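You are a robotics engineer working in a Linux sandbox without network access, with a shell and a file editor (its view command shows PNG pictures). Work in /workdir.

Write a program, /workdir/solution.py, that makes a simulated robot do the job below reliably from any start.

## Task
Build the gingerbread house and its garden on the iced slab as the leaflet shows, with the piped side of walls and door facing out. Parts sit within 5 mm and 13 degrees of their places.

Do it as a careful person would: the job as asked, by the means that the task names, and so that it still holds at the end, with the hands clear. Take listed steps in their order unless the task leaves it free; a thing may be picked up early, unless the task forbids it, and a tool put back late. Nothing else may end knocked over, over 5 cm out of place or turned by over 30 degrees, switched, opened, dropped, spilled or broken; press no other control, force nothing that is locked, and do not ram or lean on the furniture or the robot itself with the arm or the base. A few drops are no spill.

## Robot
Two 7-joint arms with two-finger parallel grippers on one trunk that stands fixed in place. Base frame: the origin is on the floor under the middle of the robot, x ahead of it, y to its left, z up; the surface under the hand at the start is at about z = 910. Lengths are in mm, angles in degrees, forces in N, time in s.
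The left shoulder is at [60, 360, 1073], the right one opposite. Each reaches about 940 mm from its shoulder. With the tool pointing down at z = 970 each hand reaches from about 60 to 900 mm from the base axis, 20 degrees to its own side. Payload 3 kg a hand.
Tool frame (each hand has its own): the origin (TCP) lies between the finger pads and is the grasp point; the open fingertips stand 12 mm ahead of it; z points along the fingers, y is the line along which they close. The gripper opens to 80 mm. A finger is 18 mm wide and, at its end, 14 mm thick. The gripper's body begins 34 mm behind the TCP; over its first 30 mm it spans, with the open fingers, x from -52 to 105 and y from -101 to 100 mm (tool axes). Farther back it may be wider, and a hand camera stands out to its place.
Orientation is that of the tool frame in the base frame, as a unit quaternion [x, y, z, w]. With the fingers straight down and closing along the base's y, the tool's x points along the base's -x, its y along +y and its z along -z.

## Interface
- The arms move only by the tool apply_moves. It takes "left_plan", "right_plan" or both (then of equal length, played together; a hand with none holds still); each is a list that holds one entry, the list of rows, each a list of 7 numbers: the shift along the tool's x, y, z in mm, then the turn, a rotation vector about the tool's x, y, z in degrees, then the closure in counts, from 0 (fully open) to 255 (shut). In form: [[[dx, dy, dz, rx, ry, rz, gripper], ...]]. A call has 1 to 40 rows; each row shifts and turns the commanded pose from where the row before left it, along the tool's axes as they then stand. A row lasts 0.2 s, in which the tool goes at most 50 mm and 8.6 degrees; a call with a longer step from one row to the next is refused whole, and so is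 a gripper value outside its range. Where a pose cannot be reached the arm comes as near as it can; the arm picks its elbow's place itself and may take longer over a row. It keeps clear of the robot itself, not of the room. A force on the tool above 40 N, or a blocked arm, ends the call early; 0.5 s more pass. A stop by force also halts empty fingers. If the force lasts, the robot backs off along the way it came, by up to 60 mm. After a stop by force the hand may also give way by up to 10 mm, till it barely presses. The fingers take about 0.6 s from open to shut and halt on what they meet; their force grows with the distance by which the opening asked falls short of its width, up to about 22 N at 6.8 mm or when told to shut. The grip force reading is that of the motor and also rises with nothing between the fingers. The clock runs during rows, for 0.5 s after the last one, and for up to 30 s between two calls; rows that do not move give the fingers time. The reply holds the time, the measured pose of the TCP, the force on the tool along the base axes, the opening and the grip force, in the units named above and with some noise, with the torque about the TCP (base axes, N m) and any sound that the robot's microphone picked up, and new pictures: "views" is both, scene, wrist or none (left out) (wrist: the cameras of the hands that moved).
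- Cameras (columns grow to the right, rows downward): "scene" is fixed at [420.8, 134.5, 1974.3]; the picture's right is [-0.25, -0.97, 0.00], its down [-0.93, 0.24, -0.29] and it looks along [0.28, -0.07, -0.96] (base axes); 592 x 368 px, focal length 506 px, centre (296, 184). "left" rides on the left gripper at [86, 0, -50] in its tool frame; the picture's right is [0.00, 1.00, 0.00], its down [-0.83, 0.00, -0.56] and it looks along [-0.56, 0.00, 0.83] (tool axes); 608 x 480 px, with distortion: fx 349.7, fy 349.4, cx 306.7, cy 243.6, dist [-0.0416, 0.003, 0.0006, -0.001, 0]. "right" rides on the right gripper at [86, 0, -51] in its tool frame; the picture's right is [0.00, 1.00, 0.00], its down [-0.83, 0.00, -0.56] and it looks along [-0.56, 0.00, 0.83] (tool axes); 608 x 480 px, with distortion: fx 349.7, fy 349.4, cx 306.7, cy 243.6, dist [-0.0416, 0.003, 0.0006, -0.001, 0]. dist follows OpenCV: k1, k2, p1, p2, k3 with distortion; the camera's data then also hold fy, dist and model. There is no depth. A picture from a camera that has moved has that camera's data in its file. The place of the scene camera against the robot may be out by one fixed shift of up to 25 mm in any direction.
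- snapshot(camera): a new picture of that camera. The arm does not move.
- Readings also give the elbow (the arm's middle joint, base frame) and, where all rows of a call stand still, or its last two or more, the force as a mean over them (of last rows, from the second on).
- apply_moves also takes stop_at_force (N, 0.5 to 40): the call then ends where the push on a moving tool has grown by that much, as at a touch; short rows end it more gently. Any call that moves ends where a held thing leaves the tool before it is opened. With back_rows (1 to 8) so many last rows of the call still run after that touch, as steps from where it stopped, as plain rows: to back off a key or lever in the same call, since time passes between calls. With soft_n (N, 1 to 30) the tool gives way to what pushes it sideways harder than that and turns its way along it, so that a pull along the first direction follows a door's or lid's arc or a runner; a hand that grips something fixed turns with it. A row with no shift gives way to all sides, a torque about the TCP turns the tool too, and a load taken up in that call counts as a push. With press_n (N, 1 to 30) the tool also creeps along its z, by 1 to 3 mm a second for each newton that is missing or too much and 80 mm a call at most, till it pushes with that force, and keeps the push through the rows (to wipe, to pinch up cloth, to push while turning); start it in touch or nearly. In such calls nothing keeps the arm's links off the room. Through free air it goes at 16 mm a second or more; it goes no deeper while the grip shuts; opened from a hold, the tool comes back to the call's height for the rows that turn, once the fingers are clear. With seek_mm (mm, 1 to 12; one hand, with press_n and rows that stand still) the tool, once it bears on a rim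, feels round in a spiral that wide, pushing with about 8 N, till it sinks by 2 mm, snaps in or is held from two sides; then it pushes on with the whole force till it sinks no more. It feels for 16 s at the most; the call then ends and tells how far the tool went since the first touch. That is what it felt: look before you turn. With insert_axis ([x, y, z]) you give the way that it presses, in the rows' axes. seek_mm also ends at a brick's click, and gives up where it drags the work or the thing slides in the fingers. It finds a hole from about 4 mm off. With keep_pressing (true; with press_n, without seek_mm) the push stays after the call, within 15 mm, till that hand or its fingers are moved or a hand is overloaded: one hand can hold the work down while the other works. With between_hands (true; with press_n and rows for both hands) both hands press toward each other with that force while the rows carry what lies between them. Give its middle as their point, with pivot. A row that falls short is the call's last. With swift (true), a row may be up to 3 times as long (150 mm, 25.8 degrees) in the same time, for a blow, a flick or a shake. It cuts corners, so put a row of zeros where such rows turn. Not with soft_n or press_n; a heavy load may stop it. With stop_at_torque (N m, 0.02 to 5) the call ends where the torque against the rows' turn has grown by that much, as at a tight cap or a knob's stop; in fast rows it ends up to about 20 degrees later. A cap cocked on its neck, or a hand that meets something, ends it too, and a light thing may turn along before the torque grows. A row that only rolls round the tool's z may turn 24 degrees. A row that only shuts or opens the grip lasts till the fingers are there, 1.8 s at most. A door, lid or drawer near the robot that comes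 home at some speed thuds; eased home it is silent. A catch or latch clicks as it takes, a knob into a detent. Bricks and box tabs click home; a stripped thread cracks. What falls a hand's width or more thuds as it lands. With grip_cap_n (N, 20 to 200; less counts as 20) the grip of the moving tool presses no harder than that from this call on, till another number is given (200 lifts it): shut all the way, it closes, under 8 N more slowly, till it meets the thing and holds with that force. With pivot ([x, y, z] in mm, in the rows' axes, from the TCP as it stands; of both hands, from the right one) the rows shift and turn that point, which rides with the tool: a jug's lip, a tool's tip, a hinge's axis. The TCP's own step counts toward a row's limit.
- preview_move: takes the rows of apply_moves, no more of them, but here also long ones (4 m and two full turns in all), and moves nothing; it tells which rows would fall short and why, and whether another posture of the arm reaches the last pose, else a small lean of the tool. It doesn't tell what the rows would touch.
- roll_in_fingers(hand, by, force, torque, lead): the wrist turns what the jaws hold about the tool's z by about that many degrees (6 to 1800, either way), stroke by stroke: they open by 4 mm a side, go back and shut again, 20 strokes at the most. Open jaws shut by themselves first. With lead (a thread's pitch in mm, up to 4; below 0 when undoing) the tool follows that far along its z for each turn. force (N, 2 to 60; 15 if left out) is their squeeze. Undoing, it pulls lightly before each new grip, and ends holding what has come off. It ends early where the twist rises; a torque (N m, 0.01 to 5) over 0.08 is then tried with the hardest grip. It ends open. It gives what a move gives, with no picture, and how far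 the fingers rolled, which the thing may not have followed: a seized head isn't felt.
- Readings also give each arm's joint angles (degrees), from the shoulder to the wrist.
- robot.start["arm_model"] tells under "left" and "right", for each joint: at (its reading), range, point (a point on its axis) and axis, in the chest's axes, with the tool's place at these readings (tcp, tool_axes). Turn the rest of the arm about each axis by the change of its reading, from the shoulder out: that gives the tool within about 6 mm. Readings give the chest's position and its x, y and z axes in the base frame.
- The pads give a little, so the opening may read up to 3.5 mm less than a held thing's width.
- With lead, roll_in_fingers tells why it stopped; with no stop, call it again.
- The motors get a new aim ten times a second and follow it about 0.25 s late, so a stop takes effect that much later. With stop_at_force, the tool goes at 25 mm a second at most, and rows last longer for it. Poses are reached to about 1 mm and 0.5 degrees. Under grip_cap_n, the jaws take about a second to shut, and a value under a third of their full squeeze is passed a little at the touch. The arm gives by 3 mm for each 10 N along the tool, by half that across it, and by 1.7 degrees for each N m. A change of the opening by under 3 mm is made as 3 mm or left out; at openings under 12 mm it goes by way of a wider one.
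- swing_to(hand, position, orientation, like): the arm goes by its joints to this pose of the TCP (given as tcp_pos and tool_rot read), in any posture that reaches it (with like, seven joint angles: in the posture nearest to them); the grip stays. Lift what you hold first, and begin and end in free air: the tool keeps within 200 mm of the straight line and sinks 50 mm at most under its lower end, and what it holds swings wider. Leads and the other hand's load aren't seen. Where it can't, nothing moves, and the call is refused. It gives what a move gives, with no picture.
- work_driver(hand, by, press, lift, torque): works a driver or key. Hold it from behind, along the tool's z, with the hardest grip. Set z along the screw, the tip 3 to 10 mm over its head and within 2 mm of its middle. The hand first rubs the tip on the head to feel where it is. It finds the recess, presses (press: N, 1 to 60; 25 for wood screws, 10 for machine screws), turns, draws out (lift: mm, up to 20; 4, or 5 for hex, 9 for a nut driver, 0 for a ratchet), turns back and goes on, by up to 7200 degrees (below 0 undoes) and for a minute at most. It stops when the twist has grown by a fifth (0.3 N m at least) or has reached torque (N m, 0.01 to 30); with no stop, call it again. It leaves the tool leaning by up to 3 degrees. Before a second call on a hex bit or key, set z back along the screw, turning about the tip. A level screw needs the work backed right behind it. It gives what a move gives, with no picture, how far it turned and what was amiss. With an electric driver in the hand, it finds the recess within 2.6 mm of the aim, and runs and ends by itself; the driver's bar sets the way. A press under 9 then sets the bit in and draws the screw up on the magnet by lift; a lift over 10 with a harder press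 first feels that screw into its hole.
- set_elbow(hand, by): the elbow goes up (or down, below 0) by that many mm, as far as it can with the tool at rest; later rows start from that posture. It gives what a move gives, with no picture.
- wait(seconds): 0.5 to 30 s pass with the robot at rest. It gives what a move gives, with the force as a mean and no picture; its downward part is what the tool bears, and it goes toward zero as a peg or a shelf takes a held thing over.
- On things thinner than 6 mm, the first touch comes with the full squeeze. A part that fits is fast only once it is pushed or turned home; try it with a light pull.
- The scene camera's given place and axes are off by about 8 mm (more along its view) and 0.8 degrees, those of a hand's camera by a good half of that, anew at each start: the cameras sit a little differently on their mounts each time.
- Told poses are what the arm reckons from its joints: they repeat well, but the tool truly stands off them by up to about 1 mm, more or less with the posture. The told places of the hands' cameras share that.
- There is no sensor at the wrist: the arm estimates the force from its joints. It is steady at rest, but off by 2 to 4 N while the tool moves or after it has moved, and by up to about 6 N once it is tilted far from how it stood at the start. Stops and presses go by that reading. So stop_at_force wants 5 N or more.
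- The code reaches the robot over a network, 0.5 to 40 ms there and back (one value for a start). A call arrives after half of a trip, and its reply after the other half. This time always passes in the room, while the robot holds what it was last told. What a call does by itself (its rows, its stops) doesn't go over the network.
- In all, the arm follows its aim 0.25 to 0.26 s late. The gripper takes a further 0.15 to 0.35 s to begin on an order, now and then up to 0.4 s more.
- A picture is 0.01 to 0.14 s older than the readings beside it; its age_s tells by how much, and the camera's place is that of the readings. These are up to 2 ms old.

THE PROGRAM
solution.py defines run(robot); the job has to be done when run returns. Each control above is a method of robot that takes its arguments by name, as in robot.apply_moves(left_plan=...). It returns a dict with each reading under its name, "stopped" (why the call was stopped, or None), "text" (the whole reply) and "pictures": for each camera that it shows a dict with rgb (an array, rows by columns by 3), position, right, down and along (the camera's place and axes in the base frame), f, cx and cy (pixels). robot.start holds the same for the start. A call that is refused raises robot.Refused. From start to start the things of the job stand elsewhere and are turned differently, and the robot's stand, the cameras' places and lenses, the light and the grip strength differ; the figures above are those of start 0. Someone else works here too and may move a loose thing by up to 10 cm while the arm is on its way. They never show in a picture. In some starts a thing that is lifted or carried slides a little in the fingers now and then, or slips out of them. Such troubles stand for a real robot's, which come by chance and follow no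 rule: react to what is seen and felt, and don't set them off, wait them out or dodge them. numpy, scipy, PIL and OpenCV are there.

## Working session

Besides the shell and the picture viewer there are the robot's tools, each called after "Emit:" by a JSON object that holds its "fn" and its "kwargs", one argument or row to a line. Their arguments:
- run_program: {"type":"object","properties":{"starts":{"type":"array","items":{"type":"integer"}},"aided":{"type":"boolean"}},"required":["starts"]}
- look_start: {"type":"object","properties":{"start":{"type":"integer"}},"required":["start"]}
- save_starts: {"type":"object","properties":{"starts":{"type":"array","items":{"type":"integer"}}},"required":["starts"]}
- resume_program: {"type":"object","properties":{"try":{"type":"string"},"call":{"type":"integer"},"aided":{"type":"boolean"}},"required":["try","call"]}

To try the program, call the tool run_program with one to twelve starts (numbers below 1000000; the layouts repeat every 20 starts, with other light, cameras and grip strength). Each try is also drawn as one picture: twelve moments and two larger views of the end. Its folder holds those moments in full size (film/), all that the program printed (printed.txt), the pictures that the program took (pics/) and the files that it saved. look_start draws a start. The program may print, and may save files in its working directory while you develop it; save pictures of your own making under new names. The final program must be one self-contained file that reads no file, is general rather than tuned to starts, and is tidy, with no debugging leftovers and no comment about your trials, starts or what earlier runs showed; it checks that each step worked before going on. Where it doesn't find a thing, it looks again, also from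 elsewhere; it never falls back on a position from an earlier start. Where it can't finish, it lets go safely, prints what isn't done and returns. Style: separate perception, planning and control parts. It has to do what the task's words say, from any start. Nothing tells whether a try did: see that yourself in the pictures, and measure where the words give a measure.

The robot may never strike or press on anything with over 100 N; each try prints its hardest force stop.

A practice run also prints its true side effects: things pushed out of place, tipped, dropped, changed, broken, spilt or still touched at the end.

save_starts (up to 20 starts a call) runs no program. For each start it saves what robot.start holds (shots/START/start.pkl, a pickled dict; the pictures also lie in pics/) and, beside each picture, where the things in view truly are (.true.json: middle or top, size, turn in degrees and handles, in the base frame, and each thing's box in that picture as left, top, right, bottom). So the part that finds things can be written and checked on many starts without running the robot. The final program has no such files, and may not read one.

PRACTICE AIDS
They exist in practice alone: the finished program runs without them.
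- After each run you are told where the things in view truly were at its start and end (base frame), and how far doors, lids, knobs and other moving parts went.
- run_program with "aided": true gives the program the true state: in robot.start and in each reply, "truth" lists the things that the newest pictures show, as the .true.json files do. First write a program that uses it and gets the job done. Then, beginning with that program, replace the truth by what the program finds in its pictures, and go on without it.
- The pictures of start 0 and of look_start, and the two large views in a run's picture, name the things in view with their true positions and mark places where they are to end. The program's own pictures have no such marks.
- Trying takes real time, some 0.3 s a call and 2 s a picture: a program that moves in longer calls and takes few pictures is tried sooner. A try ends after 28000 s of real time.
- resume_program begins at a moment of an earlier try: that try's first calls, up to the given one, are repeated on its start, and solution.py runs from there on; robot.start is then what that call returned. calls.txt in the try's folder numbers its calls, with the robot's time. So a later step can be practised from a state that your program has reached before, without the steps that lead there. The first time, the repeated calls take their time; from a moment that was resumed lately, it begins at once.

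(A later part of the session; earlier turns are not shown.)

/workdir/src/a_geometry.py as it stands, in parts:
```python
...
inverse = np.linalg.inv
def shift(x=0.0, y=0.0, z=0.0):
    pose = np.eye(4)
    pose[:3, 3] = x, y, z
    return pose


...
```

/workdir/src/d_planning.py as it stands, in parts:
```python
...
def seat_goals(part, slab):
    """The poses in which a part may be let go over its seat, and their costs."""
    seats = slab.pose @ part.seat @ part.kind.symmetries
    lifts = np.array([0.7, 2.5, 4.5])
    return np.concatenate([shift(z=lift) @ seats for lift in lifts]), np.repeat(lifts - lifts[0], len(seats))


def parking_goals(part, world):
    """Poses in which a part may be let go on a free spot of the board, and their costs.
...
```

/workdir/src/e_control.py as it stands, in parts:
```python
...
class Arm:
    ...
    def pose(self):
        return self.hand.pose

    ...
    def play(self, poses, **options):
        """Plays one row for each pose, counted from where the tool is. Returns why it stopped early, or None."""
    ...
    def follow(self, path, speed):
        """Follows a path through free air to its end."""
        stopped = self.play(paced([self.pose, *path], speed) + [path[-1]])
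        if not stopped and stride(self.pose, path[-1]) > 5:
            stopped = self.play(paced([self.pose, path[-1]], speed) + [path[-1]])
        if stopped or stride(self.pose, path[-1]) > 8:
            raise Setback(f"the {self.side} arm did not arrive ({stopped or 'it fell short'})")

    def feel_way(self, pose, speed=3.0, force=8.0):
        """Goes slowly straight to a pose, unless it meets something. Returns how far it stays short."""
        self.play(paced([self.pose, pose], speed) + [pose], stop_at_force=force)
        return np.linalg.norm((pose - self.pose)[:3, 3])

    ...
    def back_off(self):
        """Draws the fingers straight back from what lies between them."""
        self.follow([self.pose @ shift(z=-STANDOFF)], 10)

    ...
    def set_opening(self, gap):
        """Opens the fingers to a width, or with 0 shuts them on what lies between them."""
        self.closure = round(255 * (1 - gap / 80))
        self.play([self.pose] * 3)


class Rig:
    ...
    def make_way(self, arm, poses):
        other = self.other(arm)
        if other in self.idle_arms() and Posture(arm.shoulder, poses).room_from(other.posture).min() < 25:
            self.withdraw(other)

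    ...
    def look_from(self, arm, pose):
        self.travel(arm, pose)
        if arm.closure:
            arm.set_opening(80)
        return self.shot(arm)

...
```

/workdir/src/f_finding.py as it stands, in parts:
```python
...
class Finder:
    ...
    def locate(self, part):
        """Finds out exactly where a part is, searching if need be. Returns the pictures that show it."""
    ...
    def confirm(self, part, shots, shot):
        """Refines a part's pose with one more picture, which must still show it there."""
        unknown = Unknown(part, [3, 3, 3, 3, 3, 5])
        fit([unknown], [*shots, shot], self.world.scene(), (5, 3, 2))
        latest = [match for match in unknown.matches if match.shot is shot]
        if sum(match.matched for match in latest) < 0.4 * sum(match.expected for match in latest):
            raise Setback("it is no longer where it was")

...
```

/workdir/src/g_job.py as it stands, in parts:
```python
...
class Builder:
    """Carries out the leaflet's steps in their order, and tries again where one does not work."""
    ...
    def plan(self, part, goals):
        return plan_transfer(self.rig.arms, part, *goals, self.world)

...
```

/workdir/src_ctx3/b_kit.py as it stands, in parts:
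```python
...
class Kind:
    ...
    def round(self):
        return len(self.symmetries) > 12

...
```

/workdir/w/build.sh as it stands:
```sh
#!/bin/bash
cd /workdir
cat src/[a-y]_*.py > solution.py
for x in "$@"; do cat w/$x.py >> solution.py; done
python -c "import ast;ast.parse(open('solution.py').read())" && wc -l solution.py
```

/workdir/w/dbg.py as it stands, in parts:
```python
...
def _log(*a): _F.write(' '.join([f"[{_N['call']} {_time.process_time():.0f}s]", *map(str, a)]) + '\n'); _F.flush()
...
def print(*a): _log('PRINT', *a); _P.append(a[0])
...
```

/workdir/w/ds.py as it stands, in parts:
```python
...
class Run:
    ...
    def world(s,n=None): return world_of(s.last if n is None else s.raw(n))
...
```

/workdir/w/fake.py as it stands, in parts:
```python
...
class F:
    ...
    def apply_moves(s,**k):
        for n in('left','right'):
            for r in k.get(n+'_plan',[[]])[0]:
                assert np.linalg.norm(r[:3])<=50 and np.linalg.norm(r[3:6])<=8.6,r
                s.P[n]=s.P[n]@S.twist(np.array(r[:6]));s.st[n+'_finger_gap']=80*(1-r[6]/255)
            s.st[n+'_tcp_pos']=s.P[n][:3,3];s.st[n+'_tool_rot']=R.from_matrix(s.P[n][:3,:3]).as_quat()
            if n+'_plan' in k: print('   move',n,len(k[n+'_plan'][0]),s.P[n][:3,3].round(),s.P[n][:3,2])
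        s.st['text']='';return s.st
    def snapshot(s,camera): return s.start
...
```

Emit:
{"fn": "run_program", "kwargs": {
  "starts": [61,60]
}}

```text
start 61: the program ran to its end; ended at 314 s after 201 calls; force stops 0; side effects: none; picture: runs/012_start61/film.png
truly, at the start (base frame, mm): iced cake slab middle [700.0, -65.0, 919.0], turned -90.0 degrees; plain gable wall middle [784.0, 295.0, 968.0], turned -94.0 degrees; star gable wall middle [739.0, 298.0, 968.0], turned -94.0 degrees; gingerbread side wall middle [694.0, 301.0, 950.0], turned -94.0 degrees; gingerbread roof panel middle [763.0, -286.0, 944.0], turned -92.0 degrees; gingerbread fence middle [604.0, 308.0, 941.0], turned -94.0 degrees; peppermint stick middle [655.0, -278.0, 953.0], turned -92.0 degrees; gingerbread side wall middle [649.0, 305.0, 950.0], turned -94.0 degrees; gingerbread roof panel middle [760.0, -371.0, 944.0], turned -92.0 degrees; gingerbread fence middle [560.0, 311.0, 941.0], turned -94.0 degrees; peppermint stick middle [654.0, -328.0, 953.0], turned -92.0 degrees; wafer roll middle [544.0, -202.0, 917.0], turned -94.0 degrees; chocolate door middle [625.0, 171.0, 947.0], turned -94.0 degrees; gingerbread chimney middle [650.0, -458.0, 977.0], turned -92.0 degrees; green tree biscuit middle [775.0, 161.0, 956.0], turned -94.0 degrees; white tree biscuit middle [700.0, 166.0, 961.0], turned -94.0 degrees
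truly, at the end (base frame, mm): iced cake slab middle [700.0, -65.0, 919.0], turned -90.0 degrees; plain gable wall middle [784.0, 295.0, 968.0], turned -94.0 degrees; star gable wall middle [739.0, 298.0, 968.0], turned -94.0 degrees; gingerbread side wall middle [694.0, 301.0, 950.0], turned -94.0 degrees; gingerbread roof panel middle [763.0, -286.0, 944.0], turned -92.0 degrees; gingerbread fence middle [604.0, 308.0, 941.0], turned -94.0 degrees; peppermint stick middle [655.0, -278.0, 953.0], turned -99.0 degrees; gingerbread side wall middle [649.0, 305.0, 950.0], turned -94.0 degrees; gingerbread roof panel middle [760.0, -371.0, 944.0], turned -92.0 degrees; gingerbread fence middle [559.0, 311.0, 941.0], turned -94.0 degrees; peppermint stick middle [654.0, -328.0, 953.0], turned -92.0 degrees; wafer roll middle [544.0, -201.0, 916.0], turned -94.0 degrees; chocolate door middle [625.0, 171.0, 947.0], turned -94.0 degrees; gingerbread chimney middle [650.0, -457.0, 977.0], turned -92.0 degrees; green tree biscuit middle [775.0, 161.0, 956.0], turned -94.0 degrees; white tree biscuit middle [700.0, 166.0, 961.0], turned -94.0 degrees
0 setbacks;

start 60: the program ran to its end; ended at 322 s after 201 calls; force stops 0; side effects: none; picture: runs/012_start60/film.png
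truly, at the start (base frame, mm): iced cake slab middle [682.0, 40.0, 919.0], turned -88.0 degrees; plain gable wall middle [778.0, 454.0, 968.0], turned -74.0 degrees; star gable wall middle [735.0, 442.0, 968.0], turned -74.0 degrees; gingerbread side wall middle [692.0, 429.0, 950.0], turned -74.0 degrees; gingerbread roof panel middle [750.0, -192.0, 944.0], turned -98.0 degrees; gingerbread fence middle [605.0, 404.0, 941.0], turned -74.0 degrees; peppermint stick middle [644.0, -172.0, 953.0], turned -98.0 degrees; gingerbread side wall middle [649.0, 417.0, 950.0], turned -74.0 degrees; gingerbread roof panel middle [738.0, -276.0, 944.0], turned -98.0 degrees; gingerbread fence middle [562.0, 391.0, 941.0], turned -74.0 degrees; peppermint stick middle [637.0, -222.0, 953.0], turned -98.0 degrees; wafer roll middle [592.0, -271.0, 928.0], turned 177.0 degrees; chocolate door middle [672.0, 283.0, 947.0], turned -74.0 degrees; gingerbread chimney middle [619.0, -350.0, 977.0], turned -98.0 degrees; green tree biscuit middle [816.0, 325.0, 956.0], turned -74.0 degrees; white tree biscuit middle [744.0, 304.0, 961.0], turned -74.0 degrees
truly, at the end (base frame, mm): iced cake slab middle [682.0, 40.0, 919.0], turned -88.0 degrees; plain gable wall middle [778.0, 454.0, 968.0], turned -74.0 degrees; star gable wall middle [735.0, 442.0, 968.0], turned -74.0 degrees; gingerbread side wall middle [692.0, 429.0, 950.0], turned -74.0 degrees; gingerbread roof panel middle [750.0, -192.0, 944.0], turned -98.0 degrees; gingerbread fence middle [605.0, 404.0, 941.0], turned -74.0 degrees; peppermint stick middle [644.0, -171.0, 953.0], turned -90.0 degrees; gingerbread side wall middle [649.0, 417.0, 950.0], turned -74.0 degrees; gingerbread roof panel middle [738.0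, -276.0, 944.0], turned -98.0 degrees; gingerbread fence middle [562.0, 391.0, 941.0], turned -74.0 degrees; peppermint stick middle [637.0, -222.0, 953.0], turned -98.0 degrees; wafer roll middle [592.0, -271.0, 928.0], turned 177.0 degrees; chocolate door middle [672.0, 283.0, 947.0], turned -74.0 degrees; gingerbread chimney middle [619.0, -350.0, 977.0], turned -98.0 degrees; green tree biscuit middle [816.0, 325.0, 956.0], turned -74.0 degrees; white tree biscuit middle [744.0, 304.0, 961.0], turned -74.0 degrees
0 setbacks;
```

```bash
cd /workdir; for s in 61 60; do grep -E "=====|CLOSE|TEXT|PRINT" runs/012_start$s/log.txt | sed "s/ size .*//; s/  */ /g; s/.'grip_cap_n'://; s/^\[[^]]*\]//" | cut -c1-110; done; grep "recognise.*wafer" runs/01[012]*/log.txt | sed 's/ size .*//; s/  */ /g; s/.log.txt:[^]]*\] recognise//' | cut -c1-260
```

```text
 ===== look
 ===== wafer
 CLOSE 12.1  200} 12.3/1.1 12.3/0.9 12.3/0.8 12.3/1.5
 CLOSE 12.1  200} 12.4/0.5 12.4/0.8 12.4/0.8 12.4/0.1
 CLOSE 12.1  200} 12.8/0.1 12.8/0.6 12.8/0.1 12.8/0.1
 CLOSE 12.1  200} 10.9/5.6 10.9/5.2 10.9/5.2 10.9/5.2
 CLOSE 12.1  200} 12.2/0.9 12.2/1.2 12.2/1.2 12.2/1.1
 CLOSE 12.1  200} 12.4/1.0 12.4/0.6 12.4/1.0 12.4/0.4
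 CLOSE 12.1  200} 12.6/0.5 12.6/1.0 12.6/0.7 12.6/0.9
 CLOSE 12.1  200} 12.0/0.1 12.0/0.1 12.0/0.0 12.0/0.0
 CLOSE 11.6  200} 12.0/0.0 12.0/0.0 12.0/0.0 12.0/0.1
 CLOSE 11.6  200} 12.0/0.1 12.0/0.1 12.0/0.0 12.0/0.1
 CLOSE 11.6  200} 12.0/0.0 12.0/0.1 12.0/0.1 12.0/0.0
 CLOSE 11.6  200} 12.0/0.0 12.0/0.1 12.0/0.1 12.0/0.0
 ===== stick
 CLOSE 9.5  20} 9.8/3.9 9.8/4.1 9.8/3.5 9.8/4.6
 CLOSE 9  20} 9.2/21.6 9.4/0.1 9.4/0.0 9.4/0.0
 CLOSE 8  20} 8.8/8.0 8.8/7.3 8.8/7.9 8.8/7.3
 CLOSE 7  20} 8.2/23.7 8.2/22.9 8.2/23.0 8.2/22.7
 CLOSE 0  20} 7.9/24.6 7.9/25.2 7.9/24.9 7.9/24.2
 CLOSE 0  20} 7.8/26.4 7.8/26.3 7.8/25.7 7.8/25.9
 ===== chimney
 CLOSE 21.5  20} 22.1/0.0 22.1/0.1 22.1/0.2 22.1/0.4
 TEXT ['stopped in row 1 (right hand): the held thing left the tool; the commanded pose is now the measured on
 CLOSE 21  20} 20.8/36.8! 20.8/36.9 20.8/37.2 20.8/36.7
 CLOSE 20  20} 21.6/6.4 21.6/7.1 21.6/6.7 21.6/6.4
 CLOSE 19  20} 21.4/11.0 21.4/11.4 21.4/11.1 21.4/11.0
 CLOSE 0  20} 21.3/18.3 21.3/18.3 21.1/18.3 21.1/17.5
 ===== fence
 CLOSE 6  20} 7.5/0.0 7.5/0.0 7.5/0.0 7.5/0.1
 CLOSE 5  20} 6.9/7.2 6.9/7.0 6.9/7.5 6.9/7.8
 CLOSE 0  20} 6.8/35.1 6.8/34.8 6.8/34.5 6.8/34.7
 PRINT The house and its garden stand.
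 ===== look
 ===== wafer
 CLOSE 12.1  200} 12.5/0.6 12.5/0.9 12.5/0.6 12.5/1.0
 CLOSE 12.1  200} 12.5/0.1 12.5/0.8 12.5/0.5 12.5/0.4
 CLOSE 12.1  200} 12.0/1.9 12.0/1.7 12.0/1.0 12.0/1.0
 CLOSE 12.1  200} 12.2/1.0 12.2/0.7 12.2/0.9 12.2/0.7
 CLOSE 12.1  200} 12.5/1.1 12.5/1.5 12.5/1.0 12.5/0.9
 CLOSE 12.1  200} 12.0/1.7 12.0/1.1 12.0/0.8 12.0/1.5
 CLOSE 12.1  200} 12.2/1.2 12.2/0.9 12.2/1.3 12.2/1.1
 CLOSE 12.1  200} 12.5/0.6 12.5/0.8 12.5/0.9 12.5/1.2
 CLOSE 11.6  200} 11.8/1.2 12.0/1.9 12.0/1.7 12.0/2.0
 CLOSE 11.6  200} 10.2/6.0 10.2/5.9 10.2/5.9 10.2/5.6
 TEXT ['stopped in row 1 (right hand): the held thing left the tool; the commanded pose is now the measured on
 CLOSE 11.6  200} 11.8/1.2! 11.8/1.9 11.8/1.9 11.8/1.7
 CLOSE 11.6  200} 12.0/1.4 12.0/1.2 12.0/1.3 12.0/1.3
 ===== stick
 CLOSE 9.5  20} 12.0/0.0 9.8/1.7 9.8/1.9 9.8/1.8
 CLOSE 9  20} 11.0/0.1 8.5/19.7 9.0/0.9 9.0/0.8
 CLOSE 8  20} 8.8/3.9 8.8/3.4 8.8/3.2 8.8/3.5
 CLOSE 7  20} 7.5/25.6 7.5/25.2 7.5/25.9 7.5/25.6
 CLOSE 0  20} 7.5/25.2 7.5/25.4 7.5/25.9 7.5/25.3
 CLOSE 0  20} 7.5/25.8 7.5/25.7 7.5/25.4 7.5/25.9
 ===== chimney
 CLOSE 21.5  20} 22.0/1.7 22.0/1.8 22.0/1.6 22.0/2.0
 CLOSE 21  20} 21.8/4.0 21.8/4.0 21.8/4.0 21.8/3.4
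 CLOSE 20  20} 21.5/7.8 21.5/7.3 21.5/7.1 21.5/7.4
 CLOSE 19  20} 21.5/12.2 21.5/12.1 21.5/12.3 21.5/12.3
 CLOSE 0  20} 21.2/17.1 21.2/17.3 21.2/16.9 21.2/16.9
 ===== fence
 CLOSE 6  20} 6.8/37.8 6.8/37.6 6.8/37.2 6.8/37.8
 CLOSE 5  20} 7.2/0.0 6.8/10.0 6.8/10.6 6.8/10.3
 CLOSE 0  20} 6.8/38.8 6.5/38.5 6.5/39.4 6.5/38.7
 PRINT The house and its garden stand.
runs/010_start60 [15, 16, 17] wafer roll True 277/339 277/339 276/339 275/339 [ 591.59 -270.57 929.09] z [ 0.05 1. -0. ] belief-truth [-0.41 0.43 1.09]
runs/010_start61 [15, 16, 17] wafer roll True 368/495 366/496 303/523 301/522 [ 531.88 -200.86 917.13] z [-1. 0.08 -0. ] belief-truth [-12.12 1.14 0.13]
runs/010_start61 [19, 20, 21] wafer roll True 322/497 99/406 325/498 91/392 [ 544.14 -198.63 911.64] z [ 0.99 -0.16 0.01] belief-truth [ 0.14 0.37 -1.36]
runs/010_start61 [22, 23, 24] wafer roll True 379/498 90/402 189/513 308/524 [ 544.12 -198.82 910.95] z [ 0.99 -0.16 -0.01] belief-truth [ 0.12 0.18 -2.05]
runs/010_start61 [25, 26, 27] wafer roll True 373/495 100/516 88/393 227/446 [ 544.1 -198.88 910.98] z [ 0.99 -0.16 -0.01] belief-truth [ 0.1 0.12 -2.02]
runs/010_start61 [130, 131, 132] wafer roll True 392/501 302/522 83/386 397/502 [ 544.07 -198.81 911.07] z [ 0.99 -0.16 -0. ] belief-truth [ 0.07 0.19 -1.93]
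runs/010_start61 [133, 134, 135] wafer roll True 386/502 199/436 88/402 198/437 [ 544.08 -198.89 910.93] z [ 0.99 -0.16 -0.01] belief-truth [ 0.08 0.11 -2.07]
runs/010_start61 [136, 137, 138] wafer roll True 417/519 348/526 250/480 99/418 [ 544. -198.95 911.08] z [ 0.99 -0.16 -0.01] belief-truth [ 0. 0.05 -1.92]
runs/010_start61 [139, 140, 141] wafer roll True 387/503 86/391 195/436 298/522 [ 543.97 -198.92 910.95] z [ 0.99 -0.16 -0.01] belief-truth [-0.03 0.08 -2.05]
runs/010_start62 [15, 16, 17] wafer roll True 444/485 443/486 441/484 318/464 [ 628.13 -152.62 934.92] z [ 0.81 0.59 -0. ] belief-truth [0.13 1.38 0.92]
runs/010_start62 [19, 20, 21] wafer roll True 385/453 387/445 388/446 387/445 [ 631.74 -158.14 929.47] z [ 0.81 0.59 -0. ] belief-truth [-0.26 0.86 -1.53]
runs/010_start62 [22, 23, 24] wafer roll True 388/469 355/422 353/420 385/469 [ 631.63 -158.03 929.51] z [ 0.81 0.59 -0. ] belief-truth [-0.37 0.97 -1.49]
runs/010_start62 [25, 26, 27] wafer roll True 354/419 356/419 373/444 375/444 [ 631.68 -158.26 929.44] z [ 0.81 0.59 -0. ] belief-truth [-0.32 0.74 -1.56]
runs/010_start62 [284, 285, 286] wafer roll False 14/466 238/473 281/494 252/449 [ 631.68 -158.26 929.44] z [ 0.81 0.59 -0. ] belief-truth [ 78.68 -19.26 -1.56]
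runs/010_start62 [290, 291, 292] wafer roll True 374/448 375/448 374/448 372/444 [ 552.87 -138.52 930.21] z [ 0.8 0.61 -0. ] belief-truth [-0.13 0.48 -0.79]
runs/010_start62 [293, 294, 295] wafer roll True 377/448 382/445 380/446 378/448 [ 552.8 -138.51 930.11] z [ 0.8 0.61 -0. ] belief-truth [-0.2 0.49 -0.89]
runs/010_start62 [296, 297, 298] wafer roll True 393/476 373/448 379/448 374/447 [ 552.78 -138.53 930.09] z [0.8 0.6 0. ] belief-truth [-0.22 0.47 -0.91]
runs/010_start62 [299, 300, 301] wafer roll True 426/495 411/470 407/467 411/470 [ 552.87 -138.58 930.16] z [ 0.8 0.61 -0. ] belief-truth [-0.13 0.42 -0.84]
runs/010_start66 [15, 16, 17] wafer roll True 371/475 446/481 443/478 384/495 [850.7 -71.43 935.02] z [ 1. 0. -0.] belief-truth [-0.3 -1.43 1.02]
runs/010_start66 [19, 20, 21] wafer roll False 149/467 178/477 185/486 87/485 [850.58 -71.5 934.94] z [ 1. 0. -0.] belief-truth [-0.42 -1.5 0.94]
runs/010_start66 [25, 26, 27] wafer roll False 201/465 179/482 179/477 127/465 [848.58 -70.5 934.6 ] z [1. 0. 0.] belief-truth [-2.42 -0.5 0.6 ]
runs/010_start66 [28, 29, 30] wafer roll False 137/496 201/497 205/497 124/502 [874.08 -69. 934.6 ] z [-0.99 0.13 0. ] belief-truth [23.08 1. 0.6 ]
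runs/010_start66 [34, 35, 36] wafer roll False 175/529 186/519 155/501 105/478 [862.5 -70. 934.6] z [1. 0. 0.] belief-truth [11.5 0. 0.6]
runs/010_start66 [37, 38, 39] wafer roll False 182/475 183/494 179/500 111/478 [864. -68.5 934.6] z [-0.99 0.13 0. ] belief-truth [13. 1.5 0.6]
runs/010_start66 [67, 68, 69] wafer roll False 191/480 173/493 176/498 108/494 [862.5 -71.5 934.6] z [1. 0. 0.] belief-truth [11.5 -1.5 0.6]
runs/010_start66 [97, 98, 99] wafer roll False 159/501 182/475 183/482 122/496 [850.5 -71.5 934.6] z [1. 0. 0.] belief-truth [-0.5 -1.5 0.6]
runs/010_start73 [15, 16, 17] wafer roll True 401/431 402/432 401/431 402/432 [ 900.25 -323.11 929.19] z [ 0.6 0.8 -0.01] belief-truth [-0.75 -0.11 1.19]
runs/010_start75 [15, 16, 17] wafer roll True 469/502 397/506 397/507 472/505 [ 804.57 -123.75 934.47] z [0.81 0.58 0. ] belief-truth [-0.43 0.25 0.47]
runs/010_start75 [19, 20, 21] wafer roll True 478/506 470/503 418/533 394/488 [ 800.43 -118.65 932.39] z [ 0.8 0.6 -0. ] belief-truth [ 0.43 -0.65 -0.61]
runs/010_start75 [23, 24, 25] wafer roll True 351/541 417/571 358/544 260/501 [ 800.35 -118.24 932.61] z [ 0.8 0.6 -0. ] belief-truth [ 0.35 -0.24 -0.39]
runs/010_start75 [27, 28, 29] wafer roll True 424/503 417/541 357/544 296/516 [ 800.22 -118.18 932.82] z [0.8 0.6 0. ] belief-truth [ 0.22 -0.18 -0.18]
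runs/010_start75 [219, 220, 221] wafer roll False 9/502 49/463 16/302 9/222 [ 800.25 -118.15 932.84] z [0.8 0.6 0. ] belief-truth [113.25 -17.15 -0.16]
runs/010_start75 [225, 226, 227] wafer roll False 33/177 24/118 30/130 28/136 [ 744.97 -237.33 934.6 ] z [1. 0. 0.] belief-truth [ 57.97 -136.33 1.6 ]
runs/010_start75 [228, 229, 230] wafer roll False 33/190 15/68 18/76 28/142 [ 744.97 -235.83 934.6 ] z [-0.99 0.13 0. ] belief-truth [ 57.97 -134.83 1.6 ]
runs/010_start75 [234, 235, 236] wafer roll False 22/222 40/175 34/169 33/166 [ 771. -234.5 928.6] z [1. 0. 0.] belief-truth [ 84. -133.5 -4.4]
runs/010_start75 [240, 241, 242] wafer roll True 324/517 324/517 249/495 324/472 [ 687.13 -101.66 932.85] z [0.79 0.61 0. ] belief-truth [ 0.13 -0.66 -0.15]
runs/010_start75 [244, 245, 246] wafer roll True 169/473 342/501 233/486 297/478 [ 694.27 -109.06 932.51] z [ 0.64 0.77 -0. ] belief-truth [ 0.27 -0.06 -0.49]
runs/010_start75 [248, 249, 250] wafer roll True 343/477 329/476 325/477 340/510 [ 694.01 -108.83 932.46] z [0.65 0.76 0. ] belief-truth [ 0.01 0.17 -0.54]
runs/011_start60 [15, 16, 17] wafer roll True 276/340 276/340 277/340 275/339 [ 591.44 -270.49 929.31] z [ 0.05 1. -0. ] belief-truth [-0.56 0.51 1.31]
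runs/011_start61 [15, 16, 17] wafer roll True 366/495 364/494 363/492 297/520 [ 531.81 -200.87 917.37] z [-1. 0.08 -0. ] belief-truth [-12.19 1.13 0.37]
runs/012_start60 [15, 16, 17] wafer roll True 279/339 279/339 246/337 280/339 [ 591.47 -270.67 929.08] z [ 0.05 1. -0. ] 
runs/012_start61 [15, 16, 17] wafer roll True 433/494 434/493 432/492 432/493 [ 543.89 -201.61 916.66] z [ 1. -0.08 -0. ] 
```

```bash
cd /workdir
cp solution.py /tmp/sol_keep.py; cat > solution.py <<'E'
import time
def run(robot):
    F=open('log.txt','w')
    def rd(r): return f"{r['t']:.2f}:{r['right_finger_gap']}/{r['right_finger_force']}"
    r=robot.preview_move(right_plan=[[[0,0,0,0,0,0,0]]]);F.write(str([k for k in r])+r['text'][:200]+'\n')
    has='right_finger_gap' in r
    def go(g,move,n,**k):
        c=round(255*(1-g/80))
        r=robot.apply_moves(right_plan=[[[0,0,move,0,0,0,c]]],**k);o=[rd(r)]
        for _ in range(n):
            time.sleep(0.04)
            r=robot.preview_move(right_plan=[[[0,0,0,0,0,0,c]]]) if has else robot.snapshot(camera='right');o.append(rd(r) if 'right_finger_gap' in r else '?')
        F.write(f'{g} {move} {k} '+' '.join(o)+'\n')
    for g in (12.1,11.6,10.5,9,8):
        go(80,0,0);go(g,1.0,12 if has else 6)
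    for g in (12.5,12.5,12.5,12.1,12.1,12.1,11.6,11.6,11.6,11.2,11.2,10.5,10.5,9.5,9.5,9,9,8,8):
        go(31,0,0);go(g,0,0);go(g,0,0);go(g,0,0)
E
```

```text
(no output)
```

Emit:
{"fn": "run_program", "kwargs": {
  "starts": [61],
  "aided": true
}}

```text
start 61: the program ran to its end; ended at 84 s after 117 calls; force stops 0; side effects: none; picture: runs/013_start61/film.png
truly, at the start (base frame, mm): iced cake slab middle [700.0, -65.0, 919.0], turned -90.0 degrees; plain gable wall middle [784.0, 295.0, 968.0], turned -94.0 degrees; star gable wall middle [739.0, 298.0, 968.0], turned -94.0 degrees; gingerbread side wall middle [694.0, 301.0, 950.0], turned -94.0 degrees; gingerbread roof panel middle [763.0, -286.0, 944.0], turned -92.0 degrees; gingerbread fence middle [604.0, 308.0, 941.0], turned -94.0 degrees; peppermint stick middle [655.0, -278.0, 953.0], turned -92.0 degrees; gingerbread side wall middle [649.0, 305.0, 950.0], turned -94.0 degrees; gingerbread roof panel middle [760.0, -371.0, 944.0], turned -92.0 degrees; gingerbread fence middle [560.0, 311.0, 941.0], turned -94.0 degrees; peppermint stick middle [654.0, -328.0, 953.0], turned -92.0 degrees; wafer roll middle [544.0, -202.0, 917.0], turned -94.0 degrees; chocolate door middle [625.0, 171.0, 947.0], turned -94.0 degrees; gingerbread chimney middle [650.0, -458.0, 977.0], turned -92.0 degrees; green tree biscuit middle [775.0, 161.0, 956.0], turned -94.0 degrees; white tree biscuit middle [700.0, 166.0, 961.0], turned -94.0 degrees
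truly, at the end (base frame, mm): iced cake slab middle [700.0, -65.0, 919.0], turned -90.0 degrees; plain gable wall middle [784.0, 295.0, 968.0], turned -94.0 degrees; star gable wall middle [739.0, 298.0, 968.0], turned -94.0 degrees; gingerbread side wall middle [694.0, 301.0, 950.0], turned -94.0 degrees; gingerbread roof panel middle [763.0, -286.0, 944.0], turned -92.0 degrees; gingerbread fence middle [604.0, 308.0, 941.0], turned -94.0 degrees; peppermint stick middle [655.0, -278.0, 953.0], turned -92.0 degrees; gingerbread side wall middle [649.0, 305.0, 950.0], turned -94.0 degrees; gingerbread roof panel middle [760.0, -371.0, 944.0], turned -92.0 degrees; gingerbread fence middle [560.0, 311.0, 941.0], turned -94.0 degrees; peppermint stick middle [654.0, -328.0, 953.0], turned -92.0 degrees; wafer roll middle [544.0, -202.0, 917.0], turned -94.0 degrees; chocolate door middle [625.0, 171.0, 947.0], turned -94.0 degrees; gingerbread chimney middle [650.0, -458.0, 977.0], turned -92.0 degrees; green tree biscuit middle [775.0, 161.0, 956.0], turned -94.0 degrees; white tree biscuit middle [700.0, 166.0, 961.0], turned -94.0 degrees
```

```bash
cd /workdir; head -c 2600 runs/013_start61/log.txt; echo; tail -76 runs/013_start61/log.txt | awk '{printf "%s ", (NR%4==1)? "\n" $4 " ->" : ((NR%4==2)? $1 ": " $4 : $4)}'
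```

```text
['stopped', 'text', 'every row is in reach', 'truth', 'pictures']every row is in reach
80 0 {} 1.20:80.0/0.1
12.1 1.0 {} 2.50:12.3/0.2 ? ? ? ? ? ?
80 0 {} 4.20:80.0/0.0
11.6 1.0 {} 5.50:11.5/0.0 ? ? ? ? ? ?
80 0 {} 7.20:79.5/0.1
10.5 1.0 {} 8.50:10.8/0.1 ? ? ? ? ? ?
80 0 {} 10.20:79.5/0.3
9 1.0 {} 11.40:9.3/0.0 ? ? ? ? ? ?
80 0 {} 13.20:80.0/0.1
8 1.0 {} 14.40:7.9/0.1 ? ? ? ? ? ?
31 0 {} 15.90:31.0/0.2
12.5 0 {} 17.00:13.0/0.0
12.5 0 {} 17.70:13.0/0.1
12.5 0 {} 18.40:13.0/0.0
31 0 {} 19.60:31.0/0.0
12.5 0 {} 20.50:13.0/0.1
12.5 0 {} 21.20:13.0/0.1
12.5 0 {} 21.90:13.0/0.1
31 0 {} 23.10:31.0/0.0
12.5 0 {} 24.00:13.0/0.0
12.5 0 {} 24.70:13.0/0.1
12.5 0 {} 25.40:13.0/0.1
31 0 {} 26.50:31.0/0.0
12.1 0 {} 27.60:12.0/0.1
12.1 0 {} 28.40:12.0/0.0
12.1 0 {} 29.10:12.0/0.1
31 0 {} 30.20:31.0/0.0
12.1 0 {} 31.30:12.0/0.1
12.1 0 {} 32.00:12.0/0.1
12.1 0 {} 32.80:12.0/0.1
31 0 {} 33.90:31.0/0.0
12.1 0 {} 35.00:12.0/0.1
12.1 0 {} 35.70:12.0/0.2
12.1 0 {} 36.40:12.0/0.0
31 0 {} 37.50:31.0/0.2
11.6 0 {} 38.50:12.0/0.1
11.6 0 {} 39.20:12.0/0.1
11.6 0 {} 39.90:12.0/0.0
31 0 {} 41.20:31.0/0.1
11.6 0 {} 42.30:12.0/0.1
11.6 0 {} 43.10:12.0/0.1
11.6 0 {} 43.80:12.0/0.1
31 0 {} 44.90:31.0/0.1
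11.6 0 {} 46.40:12.0/0.0
11.6 0 {} 47.10:12.0/0.1
11.6 0 {} 47.90:12.0/0.0
31 0 {} 49.00:31.0/0.1
11.2 0 {} 49.90:10.9/0.1
11.2 0 {} 50.60:10.9/0.1
11.2 0 {} 51.30:10.9/0.1
31 0 {} 52.50:31.0/0.0
11.2 0 {} 53.60:10.9/0.1
11.2 0 {} 54.30:10.9/0.1
11.2 0 {} 55.00:10.9/0.0
31 0 {} 56.10:31.0/0.0
10.5 0 {} 57.00:10.0/0.0
10.5 0 {} 57.80:10.0/0.0
10.5 0 {} 58.50:10.0/0.1
31 0 {} 59.60:31.0/0.0
10.5 0 {} 60.70:10.0/0.0
10.5 0 {} 61.40:10.0/0.1
10.5 0 {} 62.20:10.0/0.0
31 0 {} 63.10:31.0/0.1
9.5 0 {} 64.20:10.0/0.1
9.5 0 {} 64.90:10.0/0.1
9.5 0 {} 65.60:10.0/0.1
31 0 {} 66.80:31.0/0.0
9.5 0 {} 67.90:10.0/0.1
9.5 0 {} 68.60:10.0/0.0
9.5 0 {} 69.30:10.0/0.0
31 0 {} 70.40:31.0/0.2
9 0 {} 71.50:9.9/0.0
9 0 {} 72.30:9.9/0.1
9 0 {} 73.00:9.9/0.1
31 0 {} 74.10:30.9/0.2
9 0 {} 75.20:9.8/0.1
9 0 {} 76.00:9.8/0.0
9 0 {} 76.70:9.8/0.1
31 0 {} 77.80:30.8/0.1
8 0 {} 78.90:7.6/0.1
8 0 {} 79.60:7.6/0.0
8 0 {} 80.30:7.6/0.0
31 0 {} 81.50:30.8/0.0
8 0 {} 82.60:7.3/0.0
8 0 {} 83.30:7.3/0.0
8 0 {} 84.00:7.3/0.0


15.90:31.0/0.2 -> 12.5: 17.00:13.0/0.0 17.70:13.0/0.1 18.40:13.0/0.0 
19.60:31.0/0.0 -> 12.5: 20.50:13.0/0.1 21.20:13.0/0.1 21.90:13.0/0.1 
23.10:31.0/0.0 -> 12.5: 24.00:13.0/0.0 24.70:13.0/0.1 25.40:13.0/0.1 
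26.50:31.0/0.0 -> 12.1: 27.60:12.0/0.1 28.40:12.0/0.0 29.10:12.0/0.1 
30.20:31.0/0.0 -> 12.1: 31.30:12.0/0.1 32.00:12.0/0.1 32.80:12.0/0.1 
33.90:31.0/0.0 -> 12.1: 35.00:12.0/0.1 35.70:12.0/0.2 36.40:12.0/0.0 
37.50:31.0/0.2 -> 11.6: 38.50:12.0/0.1 39.20:12.0/0.1 39.90:12.0/0.0 
41.20:31.0/0.1 -> 11.6: 42.30:12.0/0.1 43.10:12.0/0.1 43.80:12.0/0.1 
44.90:31.0/0.1 -> 11.6: 46.40:12.0/0.0 47.10:12.0/0.1 47.90:12.0/0.0 
49.00:31.0/0.1 -> 11.2: 49.90:10.9/0.1 50.60:10.9/0.1 51.30:10.9/0.1 
52.50:31.0/0.0 -> 11.2: 53.60:10.9/0.1 54.30:10.9/0.1 55.00:10.9/0.0 
56.10:31.0/0.0 -> 10.5: 57.00:10.0/0.0 57.80:10.0/0.0 58.50:10.0/0.1 
59.60:31.0/0.0 -> 10.5: 60.70:10.0/0.0 61.40:10.0/0.1 62.20:10.0/0.0 
63.10:31.0/0.1 -> 9.5: 64.20:10.0/0.1 64.90:10.0/0.1 65.60:10.0/0.1 
66.80:31.0/0.0 -> 9.5: 67.90:10.0/0.1 68.60:10.0/0.0 69.30:10.0/0.0 
70.40:31.0/0.2 -> 9: 71.50:9.9/0.0 72.30:9.9/0.1 73.00:9.9/0.1 
74.10:30.9/0.2 -> 9: 75.20:9.8/0.1 76.00:9.8/0.0 76.70:9.8/0.1 
77.80:30.8/0.1 -> 8: 78.90:7.6/0.1 79.60:7.6/0.0 80.30:7.6/0.0 
81.50:30.8/0.0 -> 8: 82.60:7.3/0.0 83.30:7.3/0.0 84.00:7.3/0.0 
```

```bash
cd /workdir/w
cat > xgrip.py <<'E'

def _close(arm, gap, n=3, **k):
    arm.closure = round(255 * (1 - gap / 80)); o = []
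    for _ in range(n):
        st = arm.play([arm.pose], **k); o.append(f"{arm.gap}/{arm.rig.robot.last[arm.side + '_finger_force']}" + ('!' if st else ''))
    return o
def _try(b, part, configs, n):
    shots = b.finder.locate(part)
    t = b.plan(part, parking_goals(part, b.world) if part.home is None else seat_goals(part, b.world.slab)); arm, hold = t.arm, t.pick
    on_part = inverse(part.pose) @ hold.tool
    b.rig.make_way(arm, hold.tool)
    b.finder.confirm(part, shots, b.rig.look_from(arm, hold.tool @ shift(z=-60)))
    tool = part.pose @ on_part
    arm.set_opening(hold.gap); arm.follow([tool @ shift(z=-35)], 12); arm.feel_way(tool, 5)
    for _ in range(n):
        for wide, ask, cap in configs:
            _close(arm, wide, 2, grip_cap_n=cap)
            _log('   CLOSE', wide, ask, cap, *_close(arm, ask, grip_cap_n=cap))
    arm.set_opening(hold.gap)
    arm.back_off()
def _steps(b):
    P = {p.name: p for p in b.world.parts}
    return [('look', b.finder.survey), ('wafer', _try, b, P['wafer roll'], list(itertools.product((31, 17), (12.3, 11.7), (20, 200))), 6),
            ('stick', _try, b, P['left stick'], [(28, 9.6, 20), (28, 8.2, 20)], 6), ('stick2', _try, b, P['right stick'], [(28, 8.2, 200), (28, 9.6, 200)], 6)]
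Builder.steps = _steps
E
./build.sh dbg xgrip
```

```text
1959 solution.py
```

Emit:
{"fn": "run_program", "kwargs": {
  "starts": [61,60,66],
  "aided": true
}}

```text
start 61: the program ran to its end; ended at 480 s after 424 calls; force stops 0; side effects: ginger ridge broken; picture: runs/014_start61/film.png
truly, at the start (base frame, mm): iced cake slab middle [700.0, -65.0, 919.0], turned -90.0 degrees; plain gable wall middle [784.0, 295.0, 968.0], turned -94.0 degrees; star gable wall middle [739.0, 298.0, 968.0], turned -94.0 degrees; gingerbread side wall middle [694.0, 301.0, 950.0], turned -94.0 degrees; gingerbread roof panel middle [763.0, -286.0, 944.0], turned -92.0 degrees; gingerbread fence middle [604.0, 308.0, 941.0], turned -94.0 degrees; peppermint stick middle [655.0, -278.0, 953.0], turned -92.0 degrees; gingerbread side wall middle [649.0, 305.0, 950.0], turned -94.0 degrees; gingerbread roof panel middle [760.0, -371.0, 944.0], turned -92.0 degrees; gingerbread fence middle [560.0, 311.0, 941.0], turned -94.0 degrees; peppermint stick middle [654.0, -328.0, 953.0], turned -92.0 degrees; wafer roll middle [544.0, -202.0, 917.0], turned -94.0 degrees; chocolate door middle [625.0, 171.0, 947.0], turned -94.0 degrees; gingerbread chimney middle [650.0, -458.0, 977.0], turned -92.0 degrees; green tree biscuit middle [775.0, 161.0, 956.0], turned -94.0 degrees; white tree biscuit middle [700.0, 166.0, 961.0], turned -94.0 degrees
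truly, at the end (base frame, mm): iced cake slab middle [700.0, -65.0, 919.0], turned -90.0 degrees; plain gable wall middle [784.0, 295.0, 968.0], turned -94.0 degrees; star gable wall middle [739.0, 298.0, 968.0], turned -94.0 degrees; gingerbread side wall middle [694.0, 301.0, 950.0], turned -94.0 degrees; gingerbread roof panel middle [763.0, -286.0, 944.0], turned -92.0 degrees; gingerbread fence middle [604.0, 308.0, 941.0], turned -94.0 degrees; peppermint stick middle [655.0, -278.0, 953.0], turned -85.0 degrees; gingerbread side wall middle [649.0, 305.0, 950.0], turned -94.0 degrees; gingerbread roof panel middle [760.0, -371.0, 944.0], turned -92.0 degrees; gingerbread fence middle [560.0, 311.0, 941.0], turned -94.0 degrees; peppermint stick middle [654.0, -328.0, 953.0], turned -87.0 degrees; wafer roll middle [544.0, -202.0, 916.0], turned -94.0 degrees; chocolate door middle [625.0, 171.0, 947.0], turned -94.0 degrees; gingerbread chimney middle [650.0, -458.0, 977.0], turned -92.0 degrees; green tree biscuit middle [775.0, 161.0, 956.0], turned -94.0 degrees; white tree biscuit middle [700.0, 166.0, 961.0], turned -94.0 degrees
0 setbacks;

start 60: the program ran to its end; ended at 503 s after 424 calls; force stops 0; side effects: none; picture: runs/014_start60/film.png
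truly, at the start (base frame, mm): iced cake slab middle [682.0, 40.0, 919.0], turned -88.0 degrees; plain gable wall middle [778.0, 454.0, 968.0], turned -74.0 degrees; star gable wall middle [735.0, 442.0, 968.0], turned -74.0 degrees; gingerbread side wall middle [692.0, 429.0, 950.0], turned -74.0 degrees; gingerbread roof panel middle [750.0, -192.0, 944.0], turned -98.0 degrees; gingerbread fence middle [605.0, 404.0, 941.0], turned -74.0 degrees; peppermint stick middle [644.0, -172.0, 953.0], turned -98.0 degrees; gingerbread side wall middle [649.0, 417.0, 950.0], turned -74.0 degrees; gingerbread roof panel middle [738.0, -276.0, 944.0], turned -98.0 degrees; gingerbread fence middle [562.0, 391.0, 941.0], turned -74.0 degrees; peppermint stick middle [637.0, -222.0, 953.0], turned -98.0 degrees; wafer roll middle [592.0, -271.0, 928.0], turned 177.0 degrees; chocolate door middle [672.0, 283.0, 947.0], turned -74.0 degrees; gingerbread chimney middle [619.0, -350.0, 977.0], turned -98.0 degrees; green tree biscuit middle [816.0, 325.0, 956.0], turned -74.0 degrees; white tree biscuit middle [744.0, 304.0, 961.0], turned -74.0 degrees
truly, at the end (base frame, mm): iced cake slab middle [682.0, 40.0, 919.0], turned -88.0 degrees; plain gable wall middle [778.0, 454.0, 968.0], turned -74.0 degrees; star gable wall middle [735.0, 442.0, 968.0], turned -74.0 degrees; gingerbread side wall middle [692.0, 429.0, 950.0], turned -74.0 degrees; gingerbread roof panel middle [750.0, -192.0, 944.0], turned -98.0 degrees; gingerbread fence middle [605.0, 404.0, 941.0], turned -74.0 degrees; peppermint stick middle [644.0, -172.0, 953.0], turned -108.0 degrees; gingerbread side wall middle [649.0, 417.0, 950.0], turned -74.0 degrees; gingerbread roof panel middle [738.0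, -276.0, 944.0], turned -98.0 degrees; gingerbread fence middle [562.0, 391.0, 941.0], turned -74.0 degrees; peppermint stick middle [637.0, -222.0, 953.0], turned -89.0 degrees; wafer roll middle [592.0, -271.0, 928.0], turned 177.0 degrees; chocolate door middle [672.0, 283.0, 947.0], turned -74.0 degrees; gingerbread chimney middle [619.0, -350.0, 977.0], turned -98.0 degrees; green tree biscuit middle [816.0, 325.0, 956.0], turned -74.0 degrees; white tree biscuit middle [744.0, 304.0, 961.0], turned -74.0 degrees
0 setbacks;

start 66: the program ran to its end; ended at 499 s after 424 calls; force stops 0; side effects: ginger ridge broken; picture: runs/014_start66/film.png
truly, at the start (base frame, mm): iced cake slab middle [750.0, 33.0, 919.0], turned -92.0 degrees; plain gable wall middle [867.0, 411.0, 968.0], turned -90.0 degrees; star gable wall middle [822.0, 411.0, 968.0], turned -90.0 degrees; gingerbread side wall middle [777.0, 411.0, 950.0], turned -90.0 degrees; gingerbread roof panel middle [825.0, -180.0, 944.0], turned -90.0 degrees; gingerbread fence middle [687.0, 411.0, 941.0], turned -90.0 degrees; peppermint stick middle [717.0, -175.0, 953.0], turned -90.0 degrees; gingerbread side wall middle [732.0, 411.0, 950.0], turned -90.0 degrees; gingerbread roof panel middle [825.0, -265.0, 944.0], turned -90.0 degrees; gingerbread fence middle [642.0, 411.0, 941.0], turned -90.0 degrees; peppermint stick middle [717.0, -225.0, 953.0], turned -90.0 degrees; wafer roll middle [851.0, -70.0, 934.0], turned 90.0 degrees; chocolate door middle [717.0, 276.0, 947.0], turned -90.0 degrees; gingerbread chimney middle [717.0, -355.0, 977.0], turned -90.0 degrees; green tree biscuit middle [867.0, 276.0, 956.0], turned -90.0 degrees; white tree biscuit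 middle [792.0, 276.0, 961.0], turned -90.0 degrees
truly, at the end (base frame, mm): iced cake slab middle [750.0, 33.0, 919.0], turned -92.0 degrees; plain gable wall middle [867.0, 411.0, 968.0], turned -90.0 degrees; star gable wall middle [822.0, 411.0, 968.0], turned -90.0 degrees; gingerbread side wall middle [777.0, 411.0, 950.0], turned -90.0 degrees; gingerbread roof panel middle [825.0, -180.0, 944.0], turned -90.0 degrees; gingerbread fence middle [687.0, 411.0, 941.0], turned -90.0 degrees; peppermint stick middle [716.0, -175.0, 953.0], turned -80.0 degrees; gingerbread side wall middle [732.0, 411.0, 950.0], turned -90.0 degrees; gingerbread roof panel middle [825.0, -265.0, 944.0], turned -90.0 degrees; gingerbread fence middle [642.0, 411.0, 941.0], turned -90.0 degrees; peppermint stick middle [716.0, -225.0, 953.0], turned -79.0 degrees; wafer roll middle [851.0, -71.0, 934.0], turned 90.0 degrees; chocolate door middle [717.0, 276.0, 947.0], turned -90.0 degrees; gingerbread chimney middle [717.0, -355.0, 977.0], turned -90.0 degrees; green tree biscuit middle [867.0, 276.0, 956.0], turned -90.0 degrees; white tree biscuit middle [792.0, 276.0, 961.0], turned -90.0 degrees
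0 setbacks;
```

```bash
cd /workdir; python - <<'E'
import collections,re
for s in (61,60,66):
    print('==',s);D=collections.OrderedDict();sec=''
    for l in open(f'runs/014_start{s}/log.txt'):
        if '=====' in l: sec=l.split()[-1]
        if 'CLOSE' in l:
            w=l.split('CLOSE')[1].split();v=w[3:]
            same=len({x.split('/')[0] for x in v})==1 and '!' not in ''.join(v)
            D.setdefault((sec,*w[:3]),[]).append(v[-1] if same else '>'.join(v))
    for k,v in D.items(): print(*k,':',*v)
E
```

```text
== 61
wafer 31 12.3 20 : 12.3/1.0 12.6/0.1 12.2/0.0 12.4/0.0 12.2/0.0 12.2/0.0
wafer 31 12.3 200 : 12.4/0.4 12.6/0.0 12.2/0.0 12.4/0.0 12.2/0.0 12.2/0.0
wafer 31 11.7 20 : 11.8/1.5 12.2/0.1 11.2/0.0 11.7/0.0 11.2/0.2 11.2/0.0
wafer 31 11.7 200 : 10.7/6.3 12.2/0.1 11.2/0.0 11.7/0.1 11.2/0.0 11.2/0.0
wafer 17 12.3 20 : 10.9/5.9>10.8/4.8>10.8/5.4 12.2/0.0 12.3/0.1 12.8/0.1 12.2/0.0 12.2/0.1
wafer 17 12.3 200 : 12.2/1.0 12.2/0.0 12.3/0.0 12.8/0.0 12.2/0.1 12.2/0.1
wafer 17 11.7 20 : 11.7/2.5!>11.7/1.8>11.7/2.1 12.2/0.1 12.3/0.1 11.7/0.0 11.2/0.1 11.2/0.2
wafer 17 11.7 200 : 8.8/25.5>11.2/0.1>11.2/0.0 12.2/0.1 11.2/0.1 11.7/0.0 11.2/0.1 11.2/0.0
stick 28 9.6 20 : 9.8/2.8 12.4/0.1>10.5/0.1>10.5/0.0 9.8/0.0 10.0/0.0 10.0/0.1 10.0/0.1
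stick 28 8.2 20 : 9.4/8.1 8.7/20.2 9.0/5.3 9.2/4.0 9.2/4.4 8.2/22.4!>12.0/0.0>8.4/1.6
stick2 28 8.2 200 : 9.4/7.0 9.4/7.9 9.0/22.0 9.3/5.2 8.8/23.2 9.2/6.2
stick2 28 9.6 200 : 9.8/2.7 9.6/3.2 10.0/0.1 10.3/0.1 9.8/0.1 10.2/0.0
== 60
wafer 31 12.3 20 : 12.5/0.7 12.8/1.2 12.5/1.4 12.5/1.1 12.5/1.5 12.0/1.4
wafer 31 12.3 200 : 12.8/1.2 10.8/5.3>10.5/4.9>10.5/4.4 10.8/5.4>10.5/4.4>10.5/4.9 10.5/4.5 12.0/1.2 12.2/1.2
wafer 31 11.7 20 : 12.0/1.5 12.0/1.5 12.0/1.2 12.0/1.3 10.8/7.1>10.5/5.4>10.5/5.9 11.5/1.8!>11.5/1.3>11.5/2.2
wafer 31 11.7 200 : 10.2/5.8 10.2/6.2 10.2/5.2 10.2/6.1 11.8/0.8 12.0/1.2
wafer 17 12.3 20 : 12.5/1.0 12.5/1.2 12.5/1.1 12.5/1.3 12.0/0.5 12.2/0.8
wafer 17 12.3 200 : 12.0/1.4 12.0/1.1 12.0/1.3 10.8/5.3>10.5/4.6>10.5/4.8 12.2/1.2 12.5/0.7
wafer 17 11.7 20 : 13.0/0.1 13.0/0.1 13.0/0.0 12.0/1.2 10.2/5.8 11.0/2.9
wafer 17 11.7 200 : 10.2/5.5 10.2/5.7 10.2/6.1 10.2/5.6 11.8/1.8 11.5/1.7!>11.5/1.4>11.5/2.1
stick 28 9.6 20 : 11.0/0.0>9.8/1.9>9.8/2.4 11.5/0.0>9.8/2.5>9.8/3.1 9.8/2.8 15.5/0.2>14.0/0.0>10.0/0.0 11.5/0.0>9.8/0.6>9.8/0.9 9.8/1.3
stick 28 8.2 20 : 9.5/8.1 9.5/8.8 9.2/7.9 9.5/5.4 9.2/7.7 9.2/8.2
stick2 28 8.2 200 : 9.5/6.1 9.2/8.0 9.5/0.1!>8.5/0.5>8.5/0.5 8.5/1.0 8.5/0.3 8.5/0.4
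stick2 28 9.6 200 : 9.8/3.1 10.2/0.2 9.2/0.1 9.2/0.1 9.2/0.0 9.2/0.0
== 66
wafer 31 12.3 20 : 11.9/1.6 14.9/0.0>11.9/1.3>11.9/1.8 12.2/2.2>11.9/0.8>11.9/1.4 11.9/1.1 12.5/0.8 11.9/0.1
wafer 31 12.3 200 : 12.2/1.0 12.2/1.0 12.2/0.8 12.2/1.3 12.5/0.7 11.9/0.1
wafer 31 11.7 20 : 11.6/2.0!>11.6/1.9>11.6/2.3 10.6/5.6 11.6/2.1!>11.6/2.1>11.6/1.9 11.6/2.1>11.6/1.8!>11.6/1.9 11.9/1.4 11.9/0.1
wafer 31 11.7 200 : 11.9/1.9 11.9/2.0 11.9/1.5 10.2/6.6 10.6/6.2 11.9/0.0
wafer 17 12.3 20 : 12.2/0.8 12.2/1.0 12.2/1.3 12.5/1.1 12.5/0.8 11.9/0.0
wafer 17 12.3 200 : 12.5/1.5 12.2/0.6 12.5/0.9 12.5/0.9 9.9/26.3>11.9/0.1>11.9/0.2 11.9/0.1
wafer 17 11.7 20 : 11.2/3.1 13.2/0.1 11.2/3.5 11.9/1.6 12.9/0.2 12.9/0.1
wafer 17 11.7 200 : 11.6/2.0!>11.6/2.1>11.6/2.4 11.6/1.3>11.6/1.7!>11.6/1.6 11.6/1.8!>11.6/2.1>11.6/2.0 10.6/6.1 11.9/0.0 11.9/0.1
stick 28 9.6 20 : 9.9/3.3 9.9/2.4 11.6/0.1>9.9/2.4>9.9/1.7 12.2/0.0>14.2/0.1>10.2/0.1 11.9/0.0>9.9/0.0>9.9/0.1 12.2/0.0>11.2/0.0>10.2/0.2
stick 28 8.2 20 : 9.6/8.3 9.6/8.1 9.2/7.8 8.9/24.6 9.2/5.9 8.9/25.2
stick2 28 8.2 200 : 9.6/9.0 9.6/8.7 9.6/8.2 9.6/8.2 9.6/8.3 9.2/8.1
stick2 28 9.6 200 : 9.9/2.5 9.9/2.6 9.9/2.7 9.9/2.2 9.9/2.7 9.6/3.7
```

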